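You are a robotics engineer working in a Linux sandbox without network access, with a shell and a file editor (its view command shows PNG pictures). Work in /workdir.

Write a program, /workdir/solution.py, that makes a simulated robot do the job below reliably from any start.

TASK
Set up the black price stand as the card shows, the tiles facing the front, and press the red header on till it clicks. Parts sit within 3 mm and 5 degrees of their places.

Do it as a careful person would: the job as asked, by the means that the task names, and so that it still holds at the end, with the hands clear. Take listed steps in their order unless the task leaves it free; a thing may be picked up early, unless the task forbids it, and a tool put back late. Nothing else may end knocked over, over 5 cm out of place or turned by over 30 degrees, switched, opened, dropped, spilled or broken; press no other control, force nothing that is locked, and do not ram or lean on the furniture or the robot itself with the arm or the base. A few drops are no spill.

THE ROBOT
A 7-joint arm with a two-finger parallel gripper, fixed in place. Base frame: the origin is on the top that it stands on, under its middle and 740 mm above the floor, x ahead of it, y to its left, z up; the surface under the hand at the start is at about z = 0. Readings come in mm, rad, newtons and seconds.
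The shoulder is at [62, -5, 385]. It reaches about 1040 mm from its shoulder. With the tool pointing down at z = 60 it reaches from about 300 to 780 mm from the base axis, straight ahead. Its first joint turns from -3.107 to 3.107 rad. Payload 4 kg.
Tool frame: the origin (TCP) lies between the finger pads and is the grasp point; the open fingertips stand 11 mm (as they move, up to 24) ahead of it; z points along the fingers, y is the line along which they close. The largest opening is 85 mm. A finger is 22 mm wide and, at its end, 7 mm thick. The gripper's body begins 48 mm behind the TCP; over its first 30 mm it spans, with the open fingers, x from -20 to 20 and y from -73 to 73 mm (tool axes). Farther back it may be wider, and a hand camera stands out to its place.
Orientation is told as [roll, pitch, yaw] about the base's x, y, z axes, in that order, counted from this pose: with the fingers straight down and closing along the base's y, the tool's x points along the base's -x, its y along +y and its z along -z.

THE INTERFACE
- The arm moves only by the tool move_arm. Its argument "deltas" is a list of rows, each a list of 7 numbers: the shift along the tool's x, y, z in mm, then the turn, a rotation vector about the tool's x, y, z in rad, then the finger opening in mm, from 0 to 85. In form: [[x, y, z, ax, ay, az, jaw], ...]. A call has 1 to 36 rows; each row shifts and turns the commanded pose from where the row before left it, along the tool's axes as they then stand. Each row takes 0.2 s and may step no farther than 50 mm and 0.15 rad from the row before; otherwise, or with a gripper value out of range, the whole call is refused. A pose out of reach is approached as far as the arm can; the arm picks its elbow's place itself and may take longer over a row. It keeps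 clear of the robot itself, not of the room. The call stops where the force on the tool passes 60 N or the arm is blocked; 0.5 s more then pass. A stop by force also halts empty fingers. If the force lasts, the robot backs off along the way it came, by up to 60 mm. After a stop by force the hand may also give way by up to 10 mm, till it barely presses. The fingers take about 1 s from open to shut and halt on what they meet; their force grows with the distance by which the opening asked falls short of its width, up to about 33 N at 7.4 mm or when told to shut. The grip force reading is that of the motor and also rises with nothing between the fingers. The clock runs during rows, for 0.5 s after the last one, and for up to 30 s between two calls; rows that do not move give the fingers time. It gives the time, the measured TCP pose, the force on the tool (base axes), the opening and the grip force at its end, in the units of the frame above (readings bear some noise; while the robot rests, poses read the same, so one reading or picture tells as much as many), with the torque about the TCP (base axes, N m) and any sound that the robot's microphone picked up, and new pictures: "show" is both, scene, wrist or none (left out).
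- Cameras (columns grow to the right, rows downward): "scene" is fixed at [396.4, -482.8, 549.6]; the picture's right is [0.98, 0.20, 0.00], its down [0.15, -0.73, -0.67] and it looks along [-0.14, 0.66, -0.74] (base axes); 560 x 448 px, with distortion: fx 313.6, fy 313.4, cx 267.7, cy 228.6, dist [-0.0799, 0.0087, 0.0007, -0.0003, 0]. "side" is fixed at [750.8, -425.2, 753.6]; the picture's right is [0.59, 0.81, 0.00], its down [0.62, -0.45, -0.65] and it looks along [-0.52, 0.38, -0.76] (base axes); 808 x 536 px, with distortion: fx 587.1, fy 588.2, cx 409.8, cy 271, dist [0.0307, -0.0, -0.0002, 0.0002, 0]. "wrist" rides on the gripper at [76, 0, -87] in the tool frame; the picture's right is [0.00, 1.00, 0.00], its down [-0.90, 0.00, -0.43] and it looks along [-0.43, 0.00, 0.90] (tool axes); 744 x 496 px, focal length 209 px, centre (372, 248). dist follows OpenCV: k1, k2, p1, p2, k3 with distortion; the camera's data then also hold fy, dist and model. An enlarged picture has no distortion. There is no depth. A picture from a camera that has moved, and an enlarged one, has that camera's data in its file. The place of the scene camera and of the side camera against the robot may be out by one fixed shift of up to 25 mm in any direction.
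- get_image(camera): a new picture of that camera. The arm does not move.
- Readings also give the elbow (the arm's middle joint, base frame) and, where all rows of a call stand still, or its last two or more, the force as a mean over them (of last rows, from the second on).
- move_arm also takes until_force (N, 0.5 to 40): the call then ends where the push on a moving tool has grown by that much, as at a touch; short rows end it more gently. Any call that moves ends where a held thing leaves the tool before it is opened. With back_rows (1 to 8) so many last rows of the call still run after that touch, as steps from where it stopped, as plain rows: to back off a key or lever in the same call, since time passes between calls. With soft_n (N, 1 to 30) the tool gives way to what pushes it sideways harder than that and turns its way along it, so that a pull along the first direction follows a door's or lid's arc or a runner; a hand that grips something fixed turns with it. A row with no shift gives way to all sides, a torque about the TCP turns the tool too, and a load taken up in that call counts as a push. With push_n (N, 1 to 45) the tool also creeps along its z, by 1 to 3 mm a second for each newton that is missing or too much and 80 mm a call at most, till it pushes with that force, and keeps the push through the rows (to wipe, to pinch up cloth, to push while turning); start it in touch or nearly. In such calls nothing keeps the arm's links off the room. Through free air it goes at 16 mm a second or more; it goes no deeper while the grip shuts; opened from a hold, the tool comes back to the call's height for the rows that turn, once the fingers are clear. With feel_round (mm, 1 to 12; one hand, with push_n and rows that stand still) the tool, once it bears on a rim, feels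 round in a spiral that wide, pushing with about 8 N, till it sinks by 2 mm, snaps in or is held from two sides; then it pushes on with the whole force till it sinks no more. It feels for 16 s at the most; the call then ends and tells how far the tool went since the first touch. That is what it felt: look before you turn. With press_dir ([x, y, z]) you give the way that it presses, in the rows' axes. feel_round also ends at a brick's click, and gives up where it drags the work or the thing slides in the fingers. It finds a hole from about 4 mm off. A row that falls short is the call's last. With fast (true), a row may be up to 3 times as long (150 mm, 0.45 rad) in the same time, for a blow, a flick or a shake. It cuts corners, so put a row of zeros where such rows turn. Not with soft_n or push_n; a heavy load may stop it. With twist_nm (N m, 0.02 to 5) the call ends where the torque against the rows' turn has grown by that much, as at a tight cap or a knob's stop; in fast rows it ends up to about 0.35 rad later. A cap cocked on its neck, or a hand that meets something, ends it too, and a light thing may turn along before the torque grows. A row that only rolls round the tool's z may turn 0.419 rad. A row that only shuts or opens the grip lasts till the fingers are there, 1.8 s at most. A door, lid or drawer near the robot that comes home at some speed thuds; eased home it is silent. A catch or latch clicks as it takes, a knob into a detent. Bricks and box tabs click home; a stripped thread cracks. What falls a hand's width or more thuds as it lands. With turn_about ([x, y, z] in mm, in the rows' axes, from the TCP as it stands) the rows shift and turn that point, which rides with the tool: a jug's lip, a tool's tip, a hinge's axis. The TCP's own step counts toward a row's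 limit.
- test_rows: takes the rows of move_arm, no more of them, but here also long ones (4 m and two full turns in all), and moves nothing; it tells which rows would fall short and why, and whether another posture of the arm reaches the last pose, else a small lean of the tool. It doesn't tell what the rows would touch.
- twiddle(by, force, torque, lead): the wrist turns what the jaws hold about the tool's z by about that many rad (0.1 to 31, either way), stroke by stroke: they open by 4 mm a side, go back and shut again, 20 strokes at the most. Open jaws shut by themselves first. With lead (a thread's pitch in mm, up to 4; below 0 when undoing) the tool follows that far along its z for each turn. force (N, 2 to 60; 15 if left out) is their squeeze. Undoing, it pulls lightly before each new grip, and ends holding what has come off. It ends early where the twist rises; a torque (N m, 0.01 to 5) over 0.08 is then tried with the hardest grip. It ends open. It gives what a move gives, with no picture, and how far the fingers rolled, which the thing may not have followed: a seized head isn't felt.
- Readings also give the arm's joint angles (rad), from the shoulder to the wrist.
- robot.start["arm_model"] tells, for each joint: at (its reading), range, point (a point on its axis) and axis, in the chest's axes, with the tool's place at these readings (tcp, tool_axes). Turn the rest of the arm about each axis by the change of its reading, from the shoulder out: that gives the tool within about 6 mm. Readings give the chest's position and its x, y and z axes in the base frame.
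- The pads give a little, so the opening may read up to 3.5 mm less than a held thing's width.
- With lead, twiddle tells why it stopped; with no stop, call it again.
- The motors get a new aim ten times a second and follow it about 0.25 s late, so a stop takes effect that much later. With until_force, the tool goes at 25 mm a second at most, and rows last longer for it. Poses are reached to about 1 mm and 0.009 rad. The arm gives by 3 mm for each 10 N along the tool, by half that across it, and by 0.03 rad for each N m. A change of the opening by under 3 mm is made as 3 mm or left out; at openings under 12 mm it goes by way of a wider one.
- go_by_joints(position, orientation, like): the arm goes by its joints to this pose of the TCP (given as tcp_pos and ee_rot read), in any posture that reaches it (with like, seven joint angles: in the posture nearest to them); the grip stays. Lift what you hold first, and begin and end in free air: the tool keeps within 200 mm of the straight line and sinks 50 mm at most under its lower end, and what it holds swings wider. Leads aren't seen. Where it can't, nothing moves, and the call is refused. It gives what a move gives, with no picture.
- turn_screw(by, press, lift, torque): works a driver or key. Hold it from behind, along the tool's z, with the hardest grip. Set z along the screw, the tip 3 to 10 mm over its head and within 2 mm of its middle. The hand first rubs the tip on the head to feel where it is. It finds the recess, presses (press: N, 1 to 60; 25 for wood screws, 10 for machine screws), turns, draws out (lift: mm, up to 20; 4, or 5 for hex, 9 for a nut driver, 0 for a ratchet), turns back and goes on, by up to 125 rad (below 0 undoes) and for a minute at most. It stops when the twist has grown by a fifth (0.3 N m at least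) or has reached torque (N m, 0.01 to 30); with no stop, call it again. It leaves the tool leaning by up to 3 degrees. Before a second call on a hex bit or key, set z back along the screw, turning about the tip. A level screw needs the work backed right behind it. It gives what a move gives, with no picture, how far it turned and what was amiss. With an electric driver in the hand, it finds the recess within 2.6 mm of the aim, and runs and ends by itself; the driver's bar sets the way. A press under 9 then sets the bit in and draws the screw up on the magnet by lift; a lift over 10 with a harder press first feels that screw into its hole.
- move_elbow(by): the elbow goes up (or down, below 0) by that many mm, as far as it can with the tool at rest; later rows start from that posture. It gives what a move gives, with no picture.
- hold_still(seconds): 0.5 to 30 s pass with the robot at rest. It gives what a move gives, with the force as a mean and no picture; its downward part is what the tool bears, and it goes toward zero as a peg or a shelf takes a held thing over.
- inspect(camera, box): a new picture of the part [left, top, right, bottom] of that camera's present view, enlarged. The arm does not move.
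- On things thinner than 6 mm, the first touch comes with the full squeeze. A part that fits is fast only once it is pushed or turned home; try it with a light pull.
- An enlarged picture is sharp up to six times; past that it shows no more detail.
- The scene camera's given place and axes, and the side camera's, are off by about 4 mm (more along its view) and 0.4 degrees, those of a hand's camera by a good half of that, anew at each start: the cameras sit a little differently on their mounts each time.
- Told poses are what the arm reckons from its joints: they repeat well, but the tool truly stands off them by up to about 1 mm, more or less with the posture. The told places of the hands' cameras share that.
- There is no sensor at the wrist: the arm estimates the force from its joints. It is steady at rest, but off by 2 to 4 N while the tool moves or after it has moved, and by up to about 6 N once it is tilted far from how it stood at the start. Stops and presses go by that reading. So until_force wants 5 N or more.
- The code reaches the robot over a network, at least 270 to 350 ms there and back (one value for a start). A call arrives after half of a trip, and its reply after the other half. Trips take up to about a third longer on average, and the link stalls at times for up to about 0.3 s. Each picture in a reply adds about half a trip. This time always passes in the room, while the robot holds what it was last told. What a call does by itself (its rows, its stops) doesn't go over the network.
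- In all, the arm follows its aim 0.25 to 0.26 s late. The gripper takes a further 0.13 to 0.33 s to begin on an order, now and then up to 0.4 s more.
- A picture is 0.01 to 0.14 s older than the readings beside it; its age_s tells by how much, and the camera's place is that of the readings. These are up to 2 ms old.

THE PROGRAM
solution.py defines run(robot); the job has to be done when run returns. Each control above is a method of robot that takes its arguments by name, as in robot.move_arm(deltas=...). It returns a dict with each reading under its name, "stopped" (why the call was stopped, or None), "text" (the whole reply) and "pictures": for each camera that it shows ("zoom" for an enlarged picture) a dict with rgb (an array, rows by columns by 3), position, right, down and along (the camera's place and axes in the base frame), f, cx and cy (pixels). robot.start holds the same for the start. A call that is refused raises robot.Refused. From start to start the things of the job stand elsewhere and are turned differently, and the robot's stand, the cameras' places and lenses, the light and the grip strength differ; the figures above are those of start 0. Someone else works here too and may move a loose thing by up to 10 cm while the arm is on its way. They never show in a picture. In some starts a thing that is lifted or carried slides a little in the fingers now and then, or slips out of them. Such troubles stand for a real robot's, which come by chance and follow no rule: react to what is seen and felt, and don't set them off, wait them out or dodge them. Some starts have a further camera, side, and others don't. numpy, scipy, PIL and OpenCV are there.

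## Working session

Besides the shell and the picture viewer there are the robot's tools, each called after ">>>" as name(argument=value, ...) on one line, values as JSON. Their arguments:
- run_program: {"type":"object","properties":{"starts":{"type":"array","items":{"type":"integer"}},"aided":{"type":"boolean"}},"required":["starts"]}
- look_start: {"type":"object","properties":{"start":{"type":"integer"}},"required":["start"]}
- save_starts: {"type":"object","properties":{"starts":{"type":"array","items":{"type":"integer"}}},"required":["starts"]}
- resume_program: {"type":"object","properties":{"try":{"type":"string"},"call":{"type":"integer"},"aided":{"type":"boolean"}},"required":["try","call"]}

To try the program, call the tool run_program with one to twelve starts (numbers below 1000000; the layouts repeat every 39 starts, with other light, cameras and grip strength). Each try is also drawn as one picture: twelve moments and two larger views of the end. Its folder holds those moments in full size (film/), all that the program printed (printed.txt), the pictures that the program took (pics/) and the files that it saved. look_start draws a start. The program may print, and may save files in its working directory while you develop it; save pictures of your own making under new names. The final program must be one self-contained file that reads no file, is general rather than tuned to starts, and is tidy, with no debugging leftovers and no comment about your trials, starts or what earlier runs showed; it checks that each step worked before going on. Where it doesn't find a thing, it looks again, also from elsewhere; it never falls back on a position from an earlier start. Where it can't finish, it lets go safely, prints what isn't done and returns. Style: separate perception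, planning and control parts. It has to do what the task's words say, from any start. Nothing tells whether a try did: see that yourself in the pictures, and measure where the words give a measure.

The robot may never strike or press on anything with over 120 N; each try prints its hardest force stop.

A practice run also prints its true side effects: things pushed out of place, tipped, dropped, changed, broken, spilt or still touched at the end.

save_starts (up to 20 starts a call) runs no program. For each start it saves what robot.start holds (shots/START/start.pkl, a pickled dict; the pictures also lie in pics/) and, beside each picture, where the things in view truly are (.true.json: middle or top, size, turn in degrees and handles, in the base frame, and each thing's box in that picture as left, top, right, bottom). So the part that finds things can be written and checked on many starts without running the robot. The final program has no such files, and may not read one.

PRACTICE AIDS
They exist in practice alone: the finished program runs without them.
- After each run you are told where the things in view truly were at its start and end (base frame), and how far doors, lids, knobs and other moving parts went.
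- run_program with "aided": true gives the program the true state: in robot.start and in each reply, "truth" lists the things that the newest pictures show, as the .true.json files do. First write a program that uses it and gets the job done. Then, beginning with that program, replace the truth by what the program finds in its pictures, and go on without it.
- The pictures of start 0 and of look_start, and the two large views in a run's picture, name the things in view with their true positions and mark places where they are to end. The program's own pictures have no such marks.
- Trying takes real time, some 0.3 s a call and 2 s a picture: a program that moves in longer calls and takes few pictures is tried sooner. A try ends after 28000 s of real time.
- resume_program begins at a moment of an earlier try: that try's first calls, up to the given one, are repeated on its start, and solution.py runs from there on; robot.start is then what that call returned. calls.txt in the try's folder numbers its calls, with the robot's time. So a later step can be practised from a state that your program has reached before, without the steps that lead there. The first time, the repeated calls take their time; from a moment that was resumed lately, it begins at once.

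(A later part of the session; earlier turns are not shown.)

>>> run_program(starts=[0,1,2,3,4,5,6,7,8,9,10,11], aided=true)

```text
start 0: the program ran to its end; ended at 90 s after 25 calls; force stops 0; side effects: none; picture: runs/010_start0/film.png
truly, at the start (base frame, mm): price stand middle [275.0, -142.0, 42.0], turned -163.0 degrees; currency tile middle [516.0, -305.0, 39.0], turned -164.0 degrees; number two tile middle [563.0, -209.0, 39.0], turned -164.0 degrees; number six tile middle [33.0, -176.0, 39.0], turned -158.0 degrees; number two tile middle [-4.0, -277.0, 39.0], turned -158.0 degrees; sale header middle [257.0, -313.0, 18.0], turned -178.0 degrees; number nine tile middle [494.0, -228.0, 39.0], turned -164.0 degrees; number three tile middle [585.0, -286.0, 39.0], turned -164.0 degrees; tile holder middle [539.0, -257.0, 9.0], turned -164.0 degrees
truly, at the end (base frame, mm): price stand middle [275.0, -142.0, 42.0], turned -163.0 degrees; currency tile middle [516.0, -305.0, 39.0], turned -164.0 degrees; number two tile middle [563.0, -209.0, 39.0], turned -164.0 degrees; number six tile middle [33.0, -176.0, 39.0], turned -158.0 degrees; number two tile middle [-4.0, -277.0, 39.0], turned -158.0 degrees; sale header middle [257.0, -313.0, 18.0], turned -178.0 degrees; number nine tile middle [62.0, -250.0, 39.0], turned -158.0 degrees; price change card middle [300.0, -449.0, 133.0], turned -180.0 degrees; tile holder middle [14.0, -226.0, 9.0], turned -158.0 degrees; number four tile middle [-34.0, -202.0, 39.0], turned -158.0 degrees; number nine tile middle [494.0, -228.0, 39.0], turned -164.0 degrees; tile holder middle [539.0, -257.0, 9.0], turned -164.0 degrees
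card 0.91 0.66 [ 298. -455.] -180.0

start 1: the program ran to its end; ended at 71 s after 25 calls; force stops 0; side effects: none; picture: runs/010_start1/film.png
truly, at the start (base frame, mm): price stand middle [433.0, 48.0, 42.0], turned -140.0 degrees; currency tile middle [651.0, 158.0, 39.0], turned -154.0 degrees; number two tile middle [681.0, 261.0, 39.0], turned -154.0 degrees; number six tile middle [241.0, -138.0, 39.0], turned -143.0 degrees; number two tile middle [232.0, -246.0, 39.0], turned -143.0 degrees; sale header middle [533.0, -14.0, 18.0], turned -148.0 degrees; price change card middle [664.0, -124.0, 133.0], turned -138.0 degrees; number nine tile middle [616.0, 230.0, 39.0], turned -154.0 degrees; number three tile middle [716.0, 189.0, 39.0], turned -154.0 degrees; number nine tile middle [289.0, -202.0, 39.0], turned -143.0 degrees; tile holder middle [666.0, 210.0, 9.0], turned -154.0 degrees; tile holder middle [236.0, -192.0, 9.0], turned -143.0 degrees
truly, at the end (base frame, mm): price stand middle [433.0, 48.0, 42.0], turned -140.0 degrees; currency tile middle [651.0, 158.0, 39.0], turned -154.0 degrees; number two tile middle [681.0, 261.0, 39.0], turned -154.0 degrees; number six tile middle [241.0, -138.0, 39.0], turned -143.0 degrees; number two tile middle [232.0, -246.0, 39.0], turned -143.0 degrees; sale header middle [533.0, -14.0, 18.0], turned -148.0 degrees; number nine tile middle [289.0, -202.0, 39.0], turned -143.0 degrees; number four tile middle [183.0, -182.0, 39.0], turned -143.0 degrees; tile holder middle [236.0, -192.0, 9.0], turned -143.0 degrees
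card 0.95 0.52 [ 666. -127.] -137.0

start 2: the program ran to its end; ended at 74 s after 25 calls; force stops 0; side effects: none; picture: runs/010_start2/film.png
truly, at the start (base frame, mm): price stand middle [425.0, -189.0, 42.0], turned -164.0 degrees; currency tile middle [616.0, -197.0, 39.0], turned 152.0 degrees; number two tile middle [717.0, -160.0, 39.0], turned 152.0 degrees; number six tile middle [194.0, -203.0, 39.0], turned 169.0 degrees; number two tile middle [108.0, -268.0, 39.0], turned 169.0 degrees; sale header middle [415.0, -329.0, 11.0], turned 166.0 degrees; number nine tile middle [653.0, -126.0, 39.0], turned 152.0 degrees
truly, at the end (base frame, mm): price stand middle [425.0, -189.0, 42.0], turned -164.0 degrees; currency tile middle [616.0, -197.0, 39.0], turned 152.0 degrees; number two tile middle [717.0, -160.0, 39.0], turned 152.0 degrees; number six tile middle [194.0, -203.0, 39.0], turned 169.0 degrees; number two tile middle [108.0, -268.0, 39.0], turned 169.0 degrees; sale header middle [415.0, -329.0, 11.0], turned 166.0 degrees; number nine tile middle [179.0, -281.0, 39.0], turned 169.0 degrees; number four tile middle [123.0, -189.0, 39.0], turned 169.0 degrees; tile holder middle [151.0, -235.0, 9.0], turned 169.0 degrees; price change card middle [395.0, -493.0, 133.0], turned 178.0 degrees
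card 0.83 0.51 [ 394. -498.] 180.0

start 3: the program ran to its end; ended at 75 s after 26 calls; force stops 0; side effects: none; picture: runs/010_start3/film.png
truly, at the start (base frame, mm): price stand middle [291.0, -268.0, 42.0], turned -159.0 degrees; currency tile middle [520.0, -331.0, 39.0], turned -145.0 degrees; number two tile middle [533.0, -224.0, 39.0], turned -145.0 degrees; number six tile middle [97.0, -159.0, 39.0], turned 173.0 degrees; number two tile middle [16.0, -229.0, 39.0], turned 173.0 degrees; sale header middle [250.0, -380.0, 18.0], turned 180.0 degrees; number nine tile middle [474.0, -266.0, 39.0], turned -145.0 degrees; number three tile middle [579.0, -289.0, 39.0], turned -145.0 degrees; tile holder middle [526.0, -277.0, 9.0], turned -145.0 degrees; price change card middle [298.0, -527.0, 133.0], turned 173.0 degrees
truly, at the end (base frame, mm): price stand middle [291.0, -268.0, 42.0], turned -159.0 degrees; currency tile middle [520.0, -331.0, 39.0], turned -145.0 degrees; number two tile middle [533.0, -224.0, 39.0], turned -145.0 degrees; number six tile middle [97.0, -159.0, 39.0], turned 173.0 degrees; number two tile middle [16.0, -229.0, 39.0], turned 173.0 degrees; sale header middle [250.0, -380.0, 18.0], turned 180.0 degrees; number nine tile middle [87.0, -238.0, 39.0], turned 173.0 degrees; tile holder middle [56.0, -194.0, 9.0], turned 173.0 degrees; number four tile middle [26.0, -150.0, 39.0], turned 173.0 degrees; price change card middle [298.0, -527.0, 133.0], turned 173.0 degrees
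card 0.95 0.51 [ 295. -533.] 174.0

start 4: the program ran to its end; ended at 75 s after 25 calls; force stops 0; side effects: none; picture: runs/010_start4/film.png
truly, at the start (base frame, mm): price stand middle [521.0, 121.0, 42.0], turned -146.0 degrees; currency tile middle [741.0, 231.0, 39.0], turned -106.0 degrees; number two tile middle [685.0, 323.0, 39.0], turned -106.0 degrees; number six tile middle [292.0, -36.0, 39.0], turned -116.0 degrees; number two tile middle [333.0, -135.0, 39.0], turned -116.0 degrees; sale header middle [589.0, 54.0, 18.0], turned -132.0 degrees
truly, at the end (base frame, mm): price stand middle [521.0, 121.0, 42.0], turned -146.0 degrees; currency tile middle [741.0, 231.0, 39.0], turned -106.0 degrees; number two tile middle [685.0, 323.0, 39.0], turned -106.0 degrees; number six tile middle [292.0, -36.0, 39.0], turned -116.0 degrees; number two tile middle [333.0, -135.0, 39.0], turned -116.0 degrees; sale header middle [589.0, 54.0, 18.0], turned -132.0 degrees; number nine tile middle [364.0, -70.0, 39.0], turned -116.0 degrees; number four tile middle [261.0, -101.0, 39.0], turned -116.0 degrees; tile holder middle [312.0, -86.0, 9.0], turned -116.0 degrees; price change card middle [705.0, -42.0, 133.0], turned -131.0 degrees
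card 0.95 0.51 [709. -44.] -131.0

start 5: the program ran to its end; ended at 82 s after 27 calls; force stops 0; side effects: none; picture: runs/010_start5/film.png
truly, at the start (base frame, mm): price stand middle [346.0, 76.0, 42.0], turned -39.0 degrees; currency tile middle [188.0, 348.0, 39.0], turned -17.0 degrees; number two tile middle [95.0, 293.0, 39.0], turned -17.0 degrees; number six tile middle [410.0, -174.0, 39.0], turned -41.0 degrees; number two tile middle [516.0, -162.0, 39.0], turned -41.0 degrees; sale header middle [374.0, 173.0, 18.0], turned -48.0 degrees; price change card middle [529.0, 233.0, 133.0], turned -39.0 degrees; number nine tile middle [164.0, 272.0, 39.0], turned -17.0 degrees
truly, at the end (base frame, mm): price stand middle [346.0, 76.0, 42.0], turned -39.0 degrees; currency tile middle [188.0, 348.0, 39.0], turned -17.0 degrees; number two tile middle [95.0, 293.0, 39.0], turned -17.0 degrees; number six tile middle [410.0, -174.0, 39.0], turned -41.0 degrees; number two tile middle [516.0, -162.0, 39.0], turned -41.0 degrees; sale header middle [374.0, 173.0, 18.0], turned -48.0 degrees; number nine tile middle [463.0, -114.0, 39.0], turned -41.0 degrees; tile holder middle [463.0, -168.0, 9.0], turned -41.0 degrees; price change card middle [529.0, 233.0, 133.0], turned -39.0 degrees; number four tile middle [464.0, -222.0, 39.0], turned -41.0 degrees
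card 0.89 0.58 [532. 237.] -39.0
A -1 go_by_joints was refused: it found no way there; nothing moved

start 6: the program ran to its end; ended at 73 s after 26 calls; force stops 0; side effects: none; picture: runs/010_start6/film.png
truly, at the start (base frame, mm): price stand middle [483.0, 124.0, 42.0], turned -118.0 degrees; currency tile middle [665.0, 323.0, 39.0], turned -135.0 degrees; number two tile middle [659.0, 431.0, 39.0], turned -135.0 degrees; number six tile middle [333.0, -45.0, 39.0], turned -152.0 degrees; number two tile middle [307.0, -149.0, 39.0], turned -152.0 degrees; sale header middle [569.0, 23.0, 18.0], turned -132.0 degrees; price change card middle [744.0, -6.0, 133.0], turned -136.0 degrees; number nine tile middle [370.0, -115.0, 39.0], turned -152.0 degrees; tile holder middle [320.0, -97.0, 9.0], turned -152.0 degrees; number four tile middle [269.0, -78.0, 39.0], turned -152.0 degrees
truly, at the end (base frame, mm): price stand middle [483.0, 124.0, 42.0], turned -118.0 degrees; currency tile middle [665.0, 323.0, 39.0], turned -135.0 degrees; number two tile middle [659.0, 431.0, 39.0], turned -135.0 degrees; number six tile middle [333.0, -45.0, 39.0], turned -152.0 degrees; number two tile middle [307.0, -149.0, 39.0], turned -152.0 degrees; sale header middle [569.0, 23.0, 18.0], turned -132.0 degrees; number nine tile middle [370.0, -115.0, 39.0], turned -152.0 degrees; number four tile middle [269.0, -78.0, 39.0], turned -152.0 degrees; tile holder middle [320.0, -97.0, 9.0], turned -152.0 degrees
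card 0.74 0.76 [750. -10.] -136.0

start 7: the program ran to its end; ended at 72 s after 26 calls; force stops 0; side effects: none; picture: runs/010_start7/film.png
truly, at the start (base frame, mm): price stand middle [565.0, -175.0, 42.0], turned 147.0 degrees; currency tile middle [650.0, -396.0, 39.0], turned 135.0 degrees; number two tile middle [758.0, -392.0, 39.0], turned 135.0 degrees; number six tile middle [491.0, 57.0, 39.0], turned 145.0 degrees; number two tile middle [386.0, 32.0, 39.0], turned 145.0 degrees; sale header middle [455.0, -266.0, 18.0], turned 137.0 degrees; price change card middle [397.0, -401.0, 133.0], turned 134.0 degrees
truly, at the end (base frame, mm): price stand middle [565.0, -175.0, 42.0], turned 147.0 degrees; currency tile middle [650.0, -396.0, 39.0], turned 135.0 degrees; number two tile middle [758.0, -392.0, 39.0], turned 135.0 degrees; number six tile middle [491.0, 57.0, 39.0], turned 145.0 degrees; number two tile middle [386.0, 32.0, 39.0], turned 145.0 degrees; sale header middle [455.0, -266.0, 18.0], turned 137.0 degrees; number nine tile middle [445.0, -9.0, 39.0], turned 145.0 degrees; tile holder middle [438.0, 45.0, 9.0], turned 145.0 degrees; number four tile middle [431.0, 98.0, 39.0], turned 145.0 degrees; price change card middle [397.0, -401.0, 133.0], turned 134.0 degrees; number nine tile middle [707.0, -340.0, 39.0], turned 135.0 degrees
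card 0.91 0.6 [ 393. -403.] 134.0

start 8: the program ran to its end; ended at 75 s after 25 calls; force stops 0; side effects: none; picture: runs/010_start8/film.png
truly, at the start (base frame, mm): price stand middle [467.0, 319.0, 42.0], turned -139.0 degrees; currency tile middle [734.0, 151.0, 39.0], turned -172.0 degrees; number two tile middle [794.0, 241.0, 39.0], turned -172.0 degrees; number six tile middle [287.0, 360.0, 39.0], turned 177.0 degrees; number two tile middle [210.0, 284.0, 39.0], turned 177.0 degrees; sale header middle [401.0, 166.0, 18.0], turned -171.0 degrees; price change card middle [446.0, 13.0, 133.0], turned 178.0 degrees; number nine tile middle [282.0, 280.0, 39.0], turned 177.0 degrees; number nine tile middle [723.0, 231.0, 39.0], turned -172.0 degrees; number three tile middle [805.0, 162.0, 39.0], turned -172.0 degrees; tile holder middle [764.0, 196.0, 9.0], turned -172.0 degrees
truly, at the end (base frame, mm): price stand middle [467.0, 319.0, 42.0], turned -139.0 degrees; currency tile middle [734.0, 151.0, 39.0], turned -172.0 degrees; number two tile middle [794.0, 241.0, 39.0], turned -172.0 degrees; number six tile middle [287.0, 360.0, 39.0], turned 177.0 degrees; number two tile middle [210.0, 284.0, 39.0], turned 177.0 degrees; sale header middle [401.0, 166.0, 18.0], turned -171.0 degrees; number nine tile middle [282.0, 280.0, 39.0], turned 177.0 degrees; tile holder middle [249.0, 322.0, 9.0], turned 177.0 degrees; number four tile middle [215.0, 364.0, 39.0], turned 177.0 degrees; price change card middle [446.0, 13.0, 133.0], turned 178.0 degrees; number nine tile middle [723.0, 231.0, 39.0], turned -172.0 degrees
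card 0.95 0.52 [444.   9.] 178.0

start 9: the program ran to its end; ended at 76 s after 25 calls; force stops 0; side effects: none; picture: runs/010_start9/film.png
truly, at the start (base frame, mm): price stand middle [543.0, -156.0, 42.0], turned 122.0 degrees; currency tile middle [692.0, -279.0, 39.0], turned 113.0 degrees; number two tile middle [794.0, -314.0, 39.0], turned 113.0 degrees; number six tile middle [448.0, 77.0, 39.0], turned 108.0 degrees; number two tile middle [349.0, 121.0, 39.0], turned 108.0 degrees; sale header middle [383.0, -146.0, 11.0], turned 137.0 degrees; number nine tile middle [372.0, 53.0, 39.0], turned 108.0 degrees; number four tile middle [425.0, 146.0, 39.0], turned 108.0 degrees; tile holder middle [398.0, 99.0, 9.0], turned 108.0 degrees; number nine tile middle [766.0, -248.0, 39.0], turned 113.0 degrees
truly, at the end (base frame, mm): price stand middle [543.0, -156.0, 42.0], turned 122.0 degrees; currency tile middle [692.0, -279.0, 39.0], turned 113.0 degrees; number two tile middle [794.0, -314.0, 39.0], turned 113.0 degrees; number six tile middle [448.0, 77.0, 39.0], turned 108.0 degrees; number two tile middle [349.0, 121.0, 39.0], turned 108.0 degrees; sale header middle [383.0, -146.0, 11.0], turned 137.0 degrees; number nine tile middle [372.0, 53.0, 39.0], turned 108.0 degrees; tile holder middle [398.0, 99.0, 9.0], turned 108.0 degrees; number four tile middle [425.0, 146.0, 39.0], turned 108.0 degrees; price change card middle [395.0, -388.0, 133.0], turned 131.0 degrees
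card 0.95 0.46 [ 391. -393.] 131.0

start 10: the program ran to its end; ended at 77 s after 25 calls; force stops 0; side effects: none; picture: runs/010_start10/film.png
truly, at the start (base frame, mm): price stand middle [463.0, 111.0, 42.0], turned 40.0 degrees; currency tile middle [319.0, -67.0, 39.0], turned 76.0 degrees; number two tile middle [380.0, -156.0, 39.0], turned 76.0 degrees; number six tile middle [638.0, 208.0, 39.0], turned 35.0 degrees; number two tile middle [650.0, 315.0, 39.0], turned 35.0 degrees; sale header middle [431.0, 210.0, 18.0], turned 47.0 degrees; number nine tile middle [397.0, -86.0, 39.0], turned 76.0 degrees; number three tile middle [302.0, -137.0, 39.0], turned 76.0 degrees; tile holder middle [349.0, -111.0, 9.0], turned 76.0 degrees
truly, at the end (base frame, mm): price stand middle [463.0, 111.0, 42.0], turned 40.0 degrees; currency tile middle [319.0, -67.0, 39.0], turned 76.0 degrees; number two tile middle [380.0, -156.0, 39.0], turned 76.0 degrees; number six tile middle [638.0, 208.0, 39.0], turned 35.0 degrees; number two tile middle [650.0, 315.0, 39.0], turned 35.0 degrees; sale header middle [431.0, 210.0, 18.0], turned 47.0 degrees; number nine tile middle [591.0, 273.0, 39.0], turned 35.0 degrees; tile holder middle [644.0, 261.0, 9.0], turned 35.0 degrees; price change card middle [267.0, 276.0, 133.0], turned 47.0 degrees; number four tile middle [697.0, 250.0, 39.0], turned 35.0 degrees
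card 0.89 0.37 [262. 281.] 48.0

start 11: the program ran to its end; ended at 72 s after 25 calls; force stops 0; side effects: none; picture: runs/010_start11/film.png
truly, at the start (base frame, mm): price stand middle [268.0, -155.0, 42.0], turned -173.0 degrees; currency tile middle [579.0, -185.0, 39.0], turned -141.0 degrees; number two tile middle [585.0, -77.0, 39.0], turned -141.0 degrees; number six tile middle [65.0, -175.0, 39.0], turned -172.0 degrees; number two tile middle [5.0, -264.0, 39.0], turned -172.0 degrees; sale header middle [272.0, -245.0, 18.0], turned -176.0 degrees; price change card middle [210.0, -433.0, 133.0], turned 172.0 degrees; number nine tile middle [529.0, -122.0, 39.0], turned -141.0 degrees; number three tile middle [635.0, -139.0, 39.0], turned -141.0 degrees; tile holder middle [582.0, -131.0, 9.0], turned -141.0 degrees
truly, at the end (base frame, mm): price stand middle [268.0, -155.0, 42.0], turned -173.0 degrees; currency tile middle [579.0, -185.0, 39.0], turned -141.0 degrees; number two tile middle [585.0, -77.0, 39.0], turned -141.0 degrees; number six tile middle [65.0, -175.0, 39.0], turned -172.0 degrees; number two tile middle [5.0, -264.0, 39.0], turned -172.0 degrees; sale header middle [272.0, -245.0, 18.0], turned -176.0 degrees; number nine tile middle [77.0, -254.0, 39.0], turned -172.0 degrees; number four tile middle [-6.0, -185.0, 39.0], turned -172.0 degrees; tile holder middle [35.0, -220.0, 9.0], turned -172.0 degrees; price change card middle [210.0, -433.0, 133.0], turned 172.0 degrees
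card 0.92 0.75 [ 209. -434.] 172.0
```

>>> run_program(starts=[12,13,14,15,16,17,18,19,20,21,22,23], aided=true)

```text
start 12: the program ran to its end; ended at 83 s after 25 calls; force stops 0; side effects: none; picture: runs/011_start12/film.png
truly, at the start (base frame, mm): price stand middle [403.0, -255.0, 42.0], turned -2.0 degrees; currency tile middle [619.0, -434.0, 39.0], turned -175.0 degrees; number two tile middle [683.0, -348.0, 39.0], turned -175.0 degrees; number six tile middle [107.0, -215.0, 39.0], turned 158.0 degrees; number two tile middle [10.0, -263.0, 39.0], turned 158.0 degrees; sale header middle [334.0, -372.0, 11.0], turned 7.0 degrees
truly, at the end (base frame, mm): price stand middle [403.0, -255.0, 42.0], turned -2.0 degrees; currency tile middle [619.0, -434.0, 39.0], turned -175.0 degrees; number two tile middle [683.0, -348.0, 39.0], turned -175.0 degrees; number six tile middle [107.0, -215.0, 39.0], turned 158.0 degrees; number two tile middle [10.0, -263.0, 39.0], turned 158.0 degrees; sale header middle [334.0, -372.0, 11.0], turned 7.0 degrees; number nine tile middle [77.0, -289.0, 39.0], turned 158.0 degrees; number four tile middle [40.0, -189.0, 39.0], turned 158.0 degrees; tile holder middle [58.0, -239.0, 9.0], turned 158.0 degrees
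card 0.95 0.42 [ 329. -558.] 178.0

start 13: the program ran to its end; ended at 64 s after 25 calls; force stops 0; side effects: none; picture: runs/011_start13/film.png
truly, at the start (base frame, mm): price stand middle [489.0, 187.0, 42.0], turned -147.0 degrees; currency tile middle [721.0, 333.0, 39.0], turned -99.0 degrees; number two tile middle [654.0, 417.0, 39.0], turned -99.0 degrees; number six tile middle [350.0, 16.0, 39.0], turned -149.0 degrees; number two tile middle [329.0, -90.0, 39.0], turned -149.0 degrees; sale header middle [560.0, 102.0, 11.0], turned 42.0 degrees; number nine tile middle [391.0, -53.0, 39.0], turned -149.0 degrees; tile holder middle [339.0, -37.0, 9.0], turned -149.0 degrees; number four tile middle [288.0, -21.0, 39.0], turned -149.0 degrees
truly, at the end (base frame, mm): price stand middle [489.0, 187.0, 42.0], turned -147.0 degrees; currency tile middle [721.0, 333.0, 39.0], turned -99.0 degrees; number two tile middle [654.0, 417.0, 39.0], turned -99.0 degrees; number six tile middle [350.0, 16.0, 39.0], turned -149.0 degrees; number two tile middle [329.0, -90.0, 39.0], turned -149.0 degrees; sale header middle [560.0, 102.0, 11.0], turned 42.0 degrees; number nine tile middle [391.0, -53.0, 39.0], turned -149.0 degrees; tile holder middle [339.0, -37.0, 9.0], turned -149.0 degrees; number four tile middle [288.0, -21.0, 39.0], turned -149.0 degrees
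card 0.94 0.39 [759.  43.] -139.0

start 14: the program ran to its end; ended at 77 s after 25 calls; force stops 0; side effects: none; picture: runs/011_start14/film.png
truly, at the start (base frame, mm): price stand middle [511.0, 220.0, 42.0], turned -158.0 degrees; currency tile middle [731.0, 275.0, 39.0], turned -160.0 degrees; number two tile middle [771.0, 376.0, 39.0], turned -160.0 degrees; number six tile middle [405.0, 40.0, 39.0], turned -125.0 degrees; number two tile middle [430.0, -65.0, 39.0], turned -125.0 degrees; sale header middle [629.0, 130.0, 18.0], turned -133.0 degrees; number nine tile middle [703.0, 350.0, 39.0], turned -160.0 degrees
truly, at the end (base frame, mm): price stand middle [511.0, 220.0, 42.0], turned -158.0 degrees; currency tile middle [731.0, 275.0, 39.0], turned -160.0 degrees; number two tile middle [771.0, 376.0, 39.0], turned -160.0 degrees; number six tile middle [405.0, 40.0, 39.0], turned -125.0 degrees; number two tile middle [430.0, -65.0, 39.0], turned -125.0 degrees; sale header middle [629.0, 130.0, 18.0], turned -133.0 degrees; number nine tile middle [471.0, -6.0, 39.0], turned -125.0 degrees; tile holder middle [417.0, -12.0, 9.0], turned -125.0 degrees; number four tile middle [364.0, -19.0, 39.0], turned -125.0 degrees; price change card middle [685.0, -38.0, 133.0], turned -134.0 degrees
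card 0.95 0.56 [689. -41.] -134.0

start 15: the program ran to its end; ended at 70 s after 25 calls; force stops 0; side effects: none; picture: runs/011_start15/film.png
truly, at the start (base frame, mm): price stand middle [381.0, 316.0, 42.0], turned -3.0 degrees; currency tile middle [596.0, 329.0, 39.0], turned 179.0 degrees; number two tile middle [670.0, 407.0, 39.0], turned 179.0 degrees; number six tile middle [163.0, 325.0, 39.0], turned 147.0 degrees; number two tile middle [59.0, 297.0, 39.0], turned 147.0 degrees; sale header middle [345.0, 189.0, 18.0], turned -152.0 degrees; number four tile middle [103.0, 364.0, 39.0], turned 147.0 degrees; number nine tile middle [120.0, 258.0, 39.0], turned 147.0 degrees; tile holder middle [111.0, 311.0, 9.0], turned 147.0 degrees; number nine tile middle [598.0, 409.0, 39.0], turned 179.0 degrees; tile holder middle [633.0, 368.0, 9.0], turned 179.0 degrees; number three tile middle [668.0, 328.0, 39.0], turned 179.0 degrees
truly, at the end (base frame, mm): price stand middle [381.0, 316.0, 42.0], turned -3.0 degrees; currency tile middle [596.0, 329.0, 39.0], turned 179.0 degrees; number two tile middle [670.0, 407.0, 39.0], turned 179.0 degrees; number six tile middle [163.0, 325.0, 39.0], turned 147.0 degrees; number two tile middle [59.0, 297.0, 39.0], turned 147.0 degrees; sale header middle [345.0, 189.0, 18.0], turned -152.0 degrees; number nine tile middle [120.0, 258.0, 39.0], turned 147.0 degrees; number four tile middle [103.0, 364.0, 39.0], turned 147.0 degrees; tile holder middle [111.0, 311.0, 9.0], turned 147.0 degrees
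card 0.94 0.56 [464.  -6.] -179.0

start 16: the program ran to its end; ended at 73 s after 26 calls; force stops 0; side effects: none; picture: runs/011_start16/film.png
truly, at the start (base frame, mm): price stand middle [370.0, -191.0, 42.0], turned -8.0 degrees; currency tile middle [607.0, -178.0, 39.0], turned -161.0 degrees; number two tile middle [650.0, -79.0, 39.0], turned -161.0 degrees; number six tile middle [154.0, -183.0, 39.0], turned -180.0 degrees; number two tile middle [83.0, -263.0, 39.0], turned -180.0 degrees; sale header middle [334.0, -284.0, 11.0], turned 1.0 degrees; number nine tile middle [582.0, -102.0, 39.0], turned -161.0 degrees
truly, at the end (base frame, mm): price stand middle [370.0, -191.0, 42.0], turned -8.0 degrees; currency tile middle [607.0, -178.0, 39.0], turned -161.0 degrees; number two tile middle [650.0, -79.0, 39.0], turned -161.0 degrees; number six tile middle [154.0, -183.0, 39.0], turned -180.0 degrees; number two tile middle [83.0, -263.0, 39.0], turned -180.0 degrees; sale header middle [334.0, -284.0, 11.0], turned 1.0 degrees; number nine tile middle [155.0, -263.0, 39.0], turned -180.0 degrees; number four tile middle [82.0, -183.0, 39.0], turned -180.0 degrees; tile holder middle [119.0, -223.0, 9.0], turned -180.0 degrees; price change card middle [332.0, -443.0, 133.0], turned -176.0 degrees
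card 0.92 0.62 [ 333. -450.] -176.0
B -1 go_by_joints was refused: it found no way there; nothing moved

start 17: the program ran to its end; ended at 74 s after 24 calls; force stops 0; side effects: none; picture: runs/011_start17/film.png
truly, at the start (base frame, mm): price stand middle [385.0, -207.0, 42.0], turned 162.0 degrees; currency tile middle [631.0, -160.0, 39.0], turned 171.0 degrees; number two tile middle [715.0, -93.0, 39.0], turned 171.0 degrees; number six tile middle [174.0, -175.0, 39.0], turned -169.0 degrees; number two tile middle [119.0, -267.0, 39.0], turned -169.0 degrees; sale header middle [366.0, -320.0, 18.0], turned -180.0 degrees; price change card middle [350.0, -485.0, 133.0], turned 174.0 degrees; number nine tile middle [190.0, -253.0, 39.0], turned -169.0 degrees; tile holder middle [147.0, -221.0, 9.0], turned -169.0 degrees; number four tile middle [104.0, -188.0, 39.0], turned -169.0 degrees
truly, at the end (base frame, mm): price stand middle [385.0, -207.0, 42.0], turned 162.0 degrees; currency tile middle [631.0, -160.0, 39.0], turned 171.0 degrees; number two tile middle [715.0, -93.0, 39.0], turned 171.0 degrees; number six tile middle [174.0, -175.0, 39.0], turned -169.0 degrees; number two tile middle [119.0, -267.0, 39.0], turned -169.0 degrees; sale header middle [366.0, -320.0, 18.0], turned -180.0 degrees; number nine tile middle [190.0, -253.0, 39.0], turned -169.0 degrees; tile holder middle [147.0, -221.0, 9.0], turned -169.0 degrees; number four tile middle [104.0, -188.0, 39.0], turned -169.0 degrees; price change card middle [350.0, -485.0, 133.0], turned 174.0 degrees
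card 0.94 0.35 [ 354. -494.] 173.0
B -1 go_by_joints was refused: it found no way there; nothing moved

start 18: the program ran to its end; ended at 85 s after 25 calls; force stops 0; side effects: none; picture: runs/011_start18/film.png
truly, at the start (base frame, mm): price stand middle [353.0, 252.0, 42.0], turned 3.0 degrees; currency tile middle [98.0, 330.0, 39.0], turned -22.0 degrees; number two tile middle [2.0, 282.0, 39.0], turned -22.0 degrees; number six tile middle [588.0, 272.0, 39.0], turned -35.0 degrees; number two tile middle [693.0, 296.0, 39.0], turned -35.0 degrees; sale header middle [337.0, 351.0, 18.0], turned 0.0 degrees; price change card middle [411.0, 540.0, 133.0], turned 7.0 degrees; number nine tile middle [634.0, 338.0, 39.0], turned -35.0 degrees; number three tile middle [31.0, 357.0, 39.0], turned -22.0 degrees; number nine tile middle [68.0, 255.0, 39.0], turned -22.0 degrees; tile holder middle [50.0, 306.0, 9.0], turned -22.0 degrees; tile holder middle [641.0, 284.0, 9.0], turned -35.0 degrees; number four tile middle [647.0, 231.0, 39.0], turned -35.0 degrees
truly, at the end (base frame, mm): price stand middle [353.0, 252.0, 42.0], turned 3.0 degrees; currency tile middle [98.0, 330.0, 39.0], turned -22.0 degrees; number two tile middle [2.0, 282.0, 39.0], turned -22.0 degrees; number six tile middle [588.0, 272.0, 39.0], turned -35.0 degrees; number two tile middle [693.0, 296.0, 39.0], turned -35.0 degrees; sale header middle [337.0, 351.0, 18.0], turned 0.0 degrees; number nine tile middle [634.0, 338.0, 39.0], turned -35.0 degrees; number four tile middle [647.0, 231.0, 39.0], turned -35.0 degrees; tile holder middle [641.0, 284.0, 9.0], turned -35.0 degrees; price change card middle [411.0, 540.0, 133.0], turned 7.0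 degrees
card 0.94 0.69 [411. 542.] 7.0

start 19: the program ran to its end; ended at 88 s after 25 calls; force stops 0; side effects: none; picture: runs/011_start19/film.png
truly, at the start (base frame, mm): price stand middle [343.0, -174.0, 42.0], turned 179.0 degrees; currency tile middle [596.0, -192.0, 39.0], turned 167.0 degrees; number two tile middle [684.0, -130.0, 39.0], turned 167.0 degrees; number six tile middle [143.0, -162.0, 39.0], turned -162.0 degrees; number two tile middle [99.0, -260.0, 39.0], turned -162.0 degrees; sale header middle [406.0, -247.0, 11.0], turned 0.0 degrees; number nine tile middle [614.0, -114.0, 39.0], turned 167.0 degrees
truly, at the end (base frame, mm): price stand middle [343.0, -174.0, 42.0], turned 179.0 degrees; currency tile middle [596.0, -192.0, 39.0], turned 167.0 degrees; number two tile middle [684.0, -130.0, 39.0], turned 167.0 degrees; number six tile middle [143.0, -162.0, 39.0], turned -162.0 degrees; number two tile middle [99.0, -260.0, 39.0], turned -162.0 degrees; sale header middle [406.0, -247.0, 11.0], turned 0.0 degrees; price change card middle [236.0, -455.0, 133.0], turned -180.0 degrees; number nine tile middle [168.0, -238.0, 39.0], turned -162.0 degrees; tile holder middle [121.0, -211.0, 9.0], turned -162.0 degrees; number four tile middle [75.0, -184.0, 39.0], turned -162.0 degrees
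card 0.96 0.45 [ 238. -461.] -180.0

start 20: the program ran to its end; ended at 66 s after 25 calls; force stops 0; side effects: none; picture: runs/011_start20/film.png
truly, at the start (base frame, mm): price stand middle [249.0, 457.0, 42.0], turned -87.0 degrees; currency tile middle [208.0, 658.0, 39.0], turned -117.0 degrees; number two tile middle [169.0, 758.0, 39.0], turned -117.0 degrees; number six tile middle [250.0, 174.0, 39.0], turned -82.0 degrees; number two tile middle [339.0, 114.0, 39.0], turned -82.0 degrees; sale header middle [350.0, 487.0, 18.0], turned -86.0 degrees; number nine tile middle [329.0, 185.0, 39.0], turned -82.0 degrees; price change card middle [529.0, 538.0, 133.0], turned -96.0 degrees; tile holder middle [294.0, 144.0, 9.0], turned -82.0 degrees; number four tile middle [259.0, 103.0, 39.0], turned -82.0 degrees
truly, at the end (base frame, mm): price stand middle [249.0, 457.0, 42.0], turned -87.0 degrees; currency tile middle [208.0, 658.0, 39.0], turned -117.0 degrees; number two tile middle [169.0, 758.0, 39.0], turned -117.0 degrees; number six tile middle [250.0, 174.0, 39.0], turned -82.0 degrees; number two tile middle [339.0, 114.0, 39.0], turned -82.0 degrees; sale header middle [350.0, 487.0, 18.0], turned -86.0 degrees; number nine tile middle [329.0, 185.0, 39.0], turned -82.0 degrees; tile holder middle [294.0, 144.0, 9.0], turned -82.0 degrees; number four tile middle [259.0, 103.0, 39.0], turned -82.0 degrees
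card 0.74 0.45 [527. 534.] -93.0

start 21: the program ran to its end; ended at 61 s after 25 calls; force stops 0; side effects: none; picture: runs/011_start21/film.png
truly, at the start (base frame, mm): price stand middle [335.0, -161.0, 42.0], turned 175.0 degrees; currency tile middle [612.0, -292.0, 39.0], turned 171.0 degrees; number two tile middle [696.0, -224.0, 39.0], turned 171.0 degrees; number six tile middle [104.0, -230.0, 39.0], turned 151.0 degrees; number two tile middle [2.0, -265.0, 39.0], turned 151.0 degrees; sale header middle [431.0, -287.0, 11.0], turned -14.0 degrees; price change card middle [375.0, -457.0, 133.0], turned 178.0 degrees; number nine tile middle [625.0, -213.0, 39.0], turned 171.0 degrees; number three tile middle [684.0, -303.0, 39.0], turned 171.0 degrees; tile holder middle [654.0, -258.0, 9.0], turned 171.0 degrees
truly, at the end (base frame, mm): price stand middle [335.0, -161.0, 42.0], turned 175.0 degrees; currency tile middle [612.0, -292.0, 39.0], turned 171.0 degrees; number two tile middle [696.0, -224.0, 39.0], turned 171.0 degrees; number six tile middle [104.0, -230.0, 39.0], turned 151.0 degrees; number two tile middle [2.0, -265.0, 39.0], turned 151.0 degrees; sale header middle [431.0, -287.0, 11.0], turned -14.0 degrees; number nine tile middle [65.0, -300.0, 39.0], turned 151.0 degrees; number four tile middle [41.0, -195.0, 39.0], turned 151.0 degrees; tile holder middle [53.0, -247.0, 9.0], turned 151.0 degrees
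card 0.96 0.45 [ 376. -460.] 178.0

start 22: the program ran to its end; ended at 79 s after 25 calls; force stops 0; side effects: none; picture: runs/011_start22/film.png
truly, at the start (base frame, mm): price stand middle [313.0, 384.0, 42.0], turned 107.0 degrees; currency tile middle [294.0, 139.0, 39.0], turned 82.0 degrees; number two tile middle [363.0, 57.0, 39.0], turned 82.0 degrees; number six tile middle [356.0, 619.0, 39.0], turned 121.0 degrees; number two tile middle [250.0, 639.0, 39.0], turned 121.0 degrees; sale header middle [181.0, 372.0, 18.0], turned 84.0 degrees; number nine tile middle [287.0, 577.0, 39.0], turned 121.0 degrees; tile holder middle [303.0, 629.0, 9.0], turned 121.0 degrees; number four tile middle [319.0, 680.0, 39.0], turned 121.0 degrees; price change card middle [13.0, 454.0, 133.0], turned 87.0 degrees; number nine tile middle [373.0, 129.0, 39.0], turned 82.0 degrees
truly, at the end (base frame, mm): price stand middle [313.0, 384.0, 42.0], turned 107.0 degrees; currency tile middle [294.0, 139.0, 39.0], turned 82.0 degrees; number two tile middle [363.0, 57.0, 39.0], turned 82.0 degrees; number six tile middle [356.0, 619.0, 39.0], turned 121.0 degrees; number two tile middle [250.0, 639.0, 39.0], turned 121.0 degrees; sale header middle [181.0, 372.0, 18.0], turned 84.0 degrees; number nine tile middle [287.0, 577.0, 39.0], turned 121.0 degrees; price change card middle [13.0, 454.0, 133.0], turned 87.0 degrees; tile holder middle [303.0, 629.0, 9.0], turned 121.0 degrees; number four tile middle [319.0, 680.0, 39.0], turned 121.0 degrees; number nine tile middle [373.0, 129.0, 39.0], turned 82.0 degrees; tile holder middle [329.0, 98.0, 9.0], turned 82.0 degrees; number three tile middle [284.0, 68.0, 39.0], turned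 82.0 degrees
card 0.92 0.73 [  8. 454.] 87.0

start 23: the program ran to its end; ended at 82 s after 25 calls; force stops 0; side effects: none; picture: runs/011_start23/film.png
truly, at the start (base frame, mm): price stand middle [506.0, 74.0, 42.0], turned 21.0 degrees; currency tile middle [310.0, -43.0, 39.0], turned 64.0 degrees; number two tile middle [351.0, -142.0, 39.0], turned 64.0 degrees; number six tile middle [720.0, 224.0, 39.0], turned 20.0 degrees; number two tile middle [759.0, 324.0, 39.0], turned 20.0 degrees; sale header middle [406.0, 143.0, 18.0], turned 48.0 degrees; price change card middle [299.0, 262.0, 133.0], turned 42.0 degrees; number nine tile middle [692.0, 299.0, 39.0], turned 20.0 degrees; tile holder middle [740.0, 274.0, 9.0], turned 20.0 degrees; number four tile middle [787.0, 249.0, 39.0], turned 20.0 degrees; number nine tile middle [382.0, -78.0, 39.0], turned 64.0 degrees
truly, at the end (base frame, mm): price stand middle [506.0, 74.0, 42.0], turned 21.0 degrees; currency tile middle [310.0, -43.0, 39.0], turned 64.0 degrees; number two tile middle [351.0, -142.0, 39.0], turned 64.0 degrees; number six tile middle [720.0, 224.0, 39.0], turned 20.0 degrees; number two tile middle [759.0, 324.0, 39.0], turned 20.0 degrees; sale header middle [406.0, 143.0, 18.0], turned 48.0 degrees; number nine tile middle [692.0, 299.0, 39.0], turned 20.0 degrees; tile holder middle [740.0, 274.0, 9.0], turned 20.0 degrees; number four tile middle [787.0, 249.0, 39.0], turned 20.0 degrees; price change card middle [299.0, 262.0, 133.0], turned 42.0 degrees
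card 0.9 0.36 [299. 265.] 42.0
```

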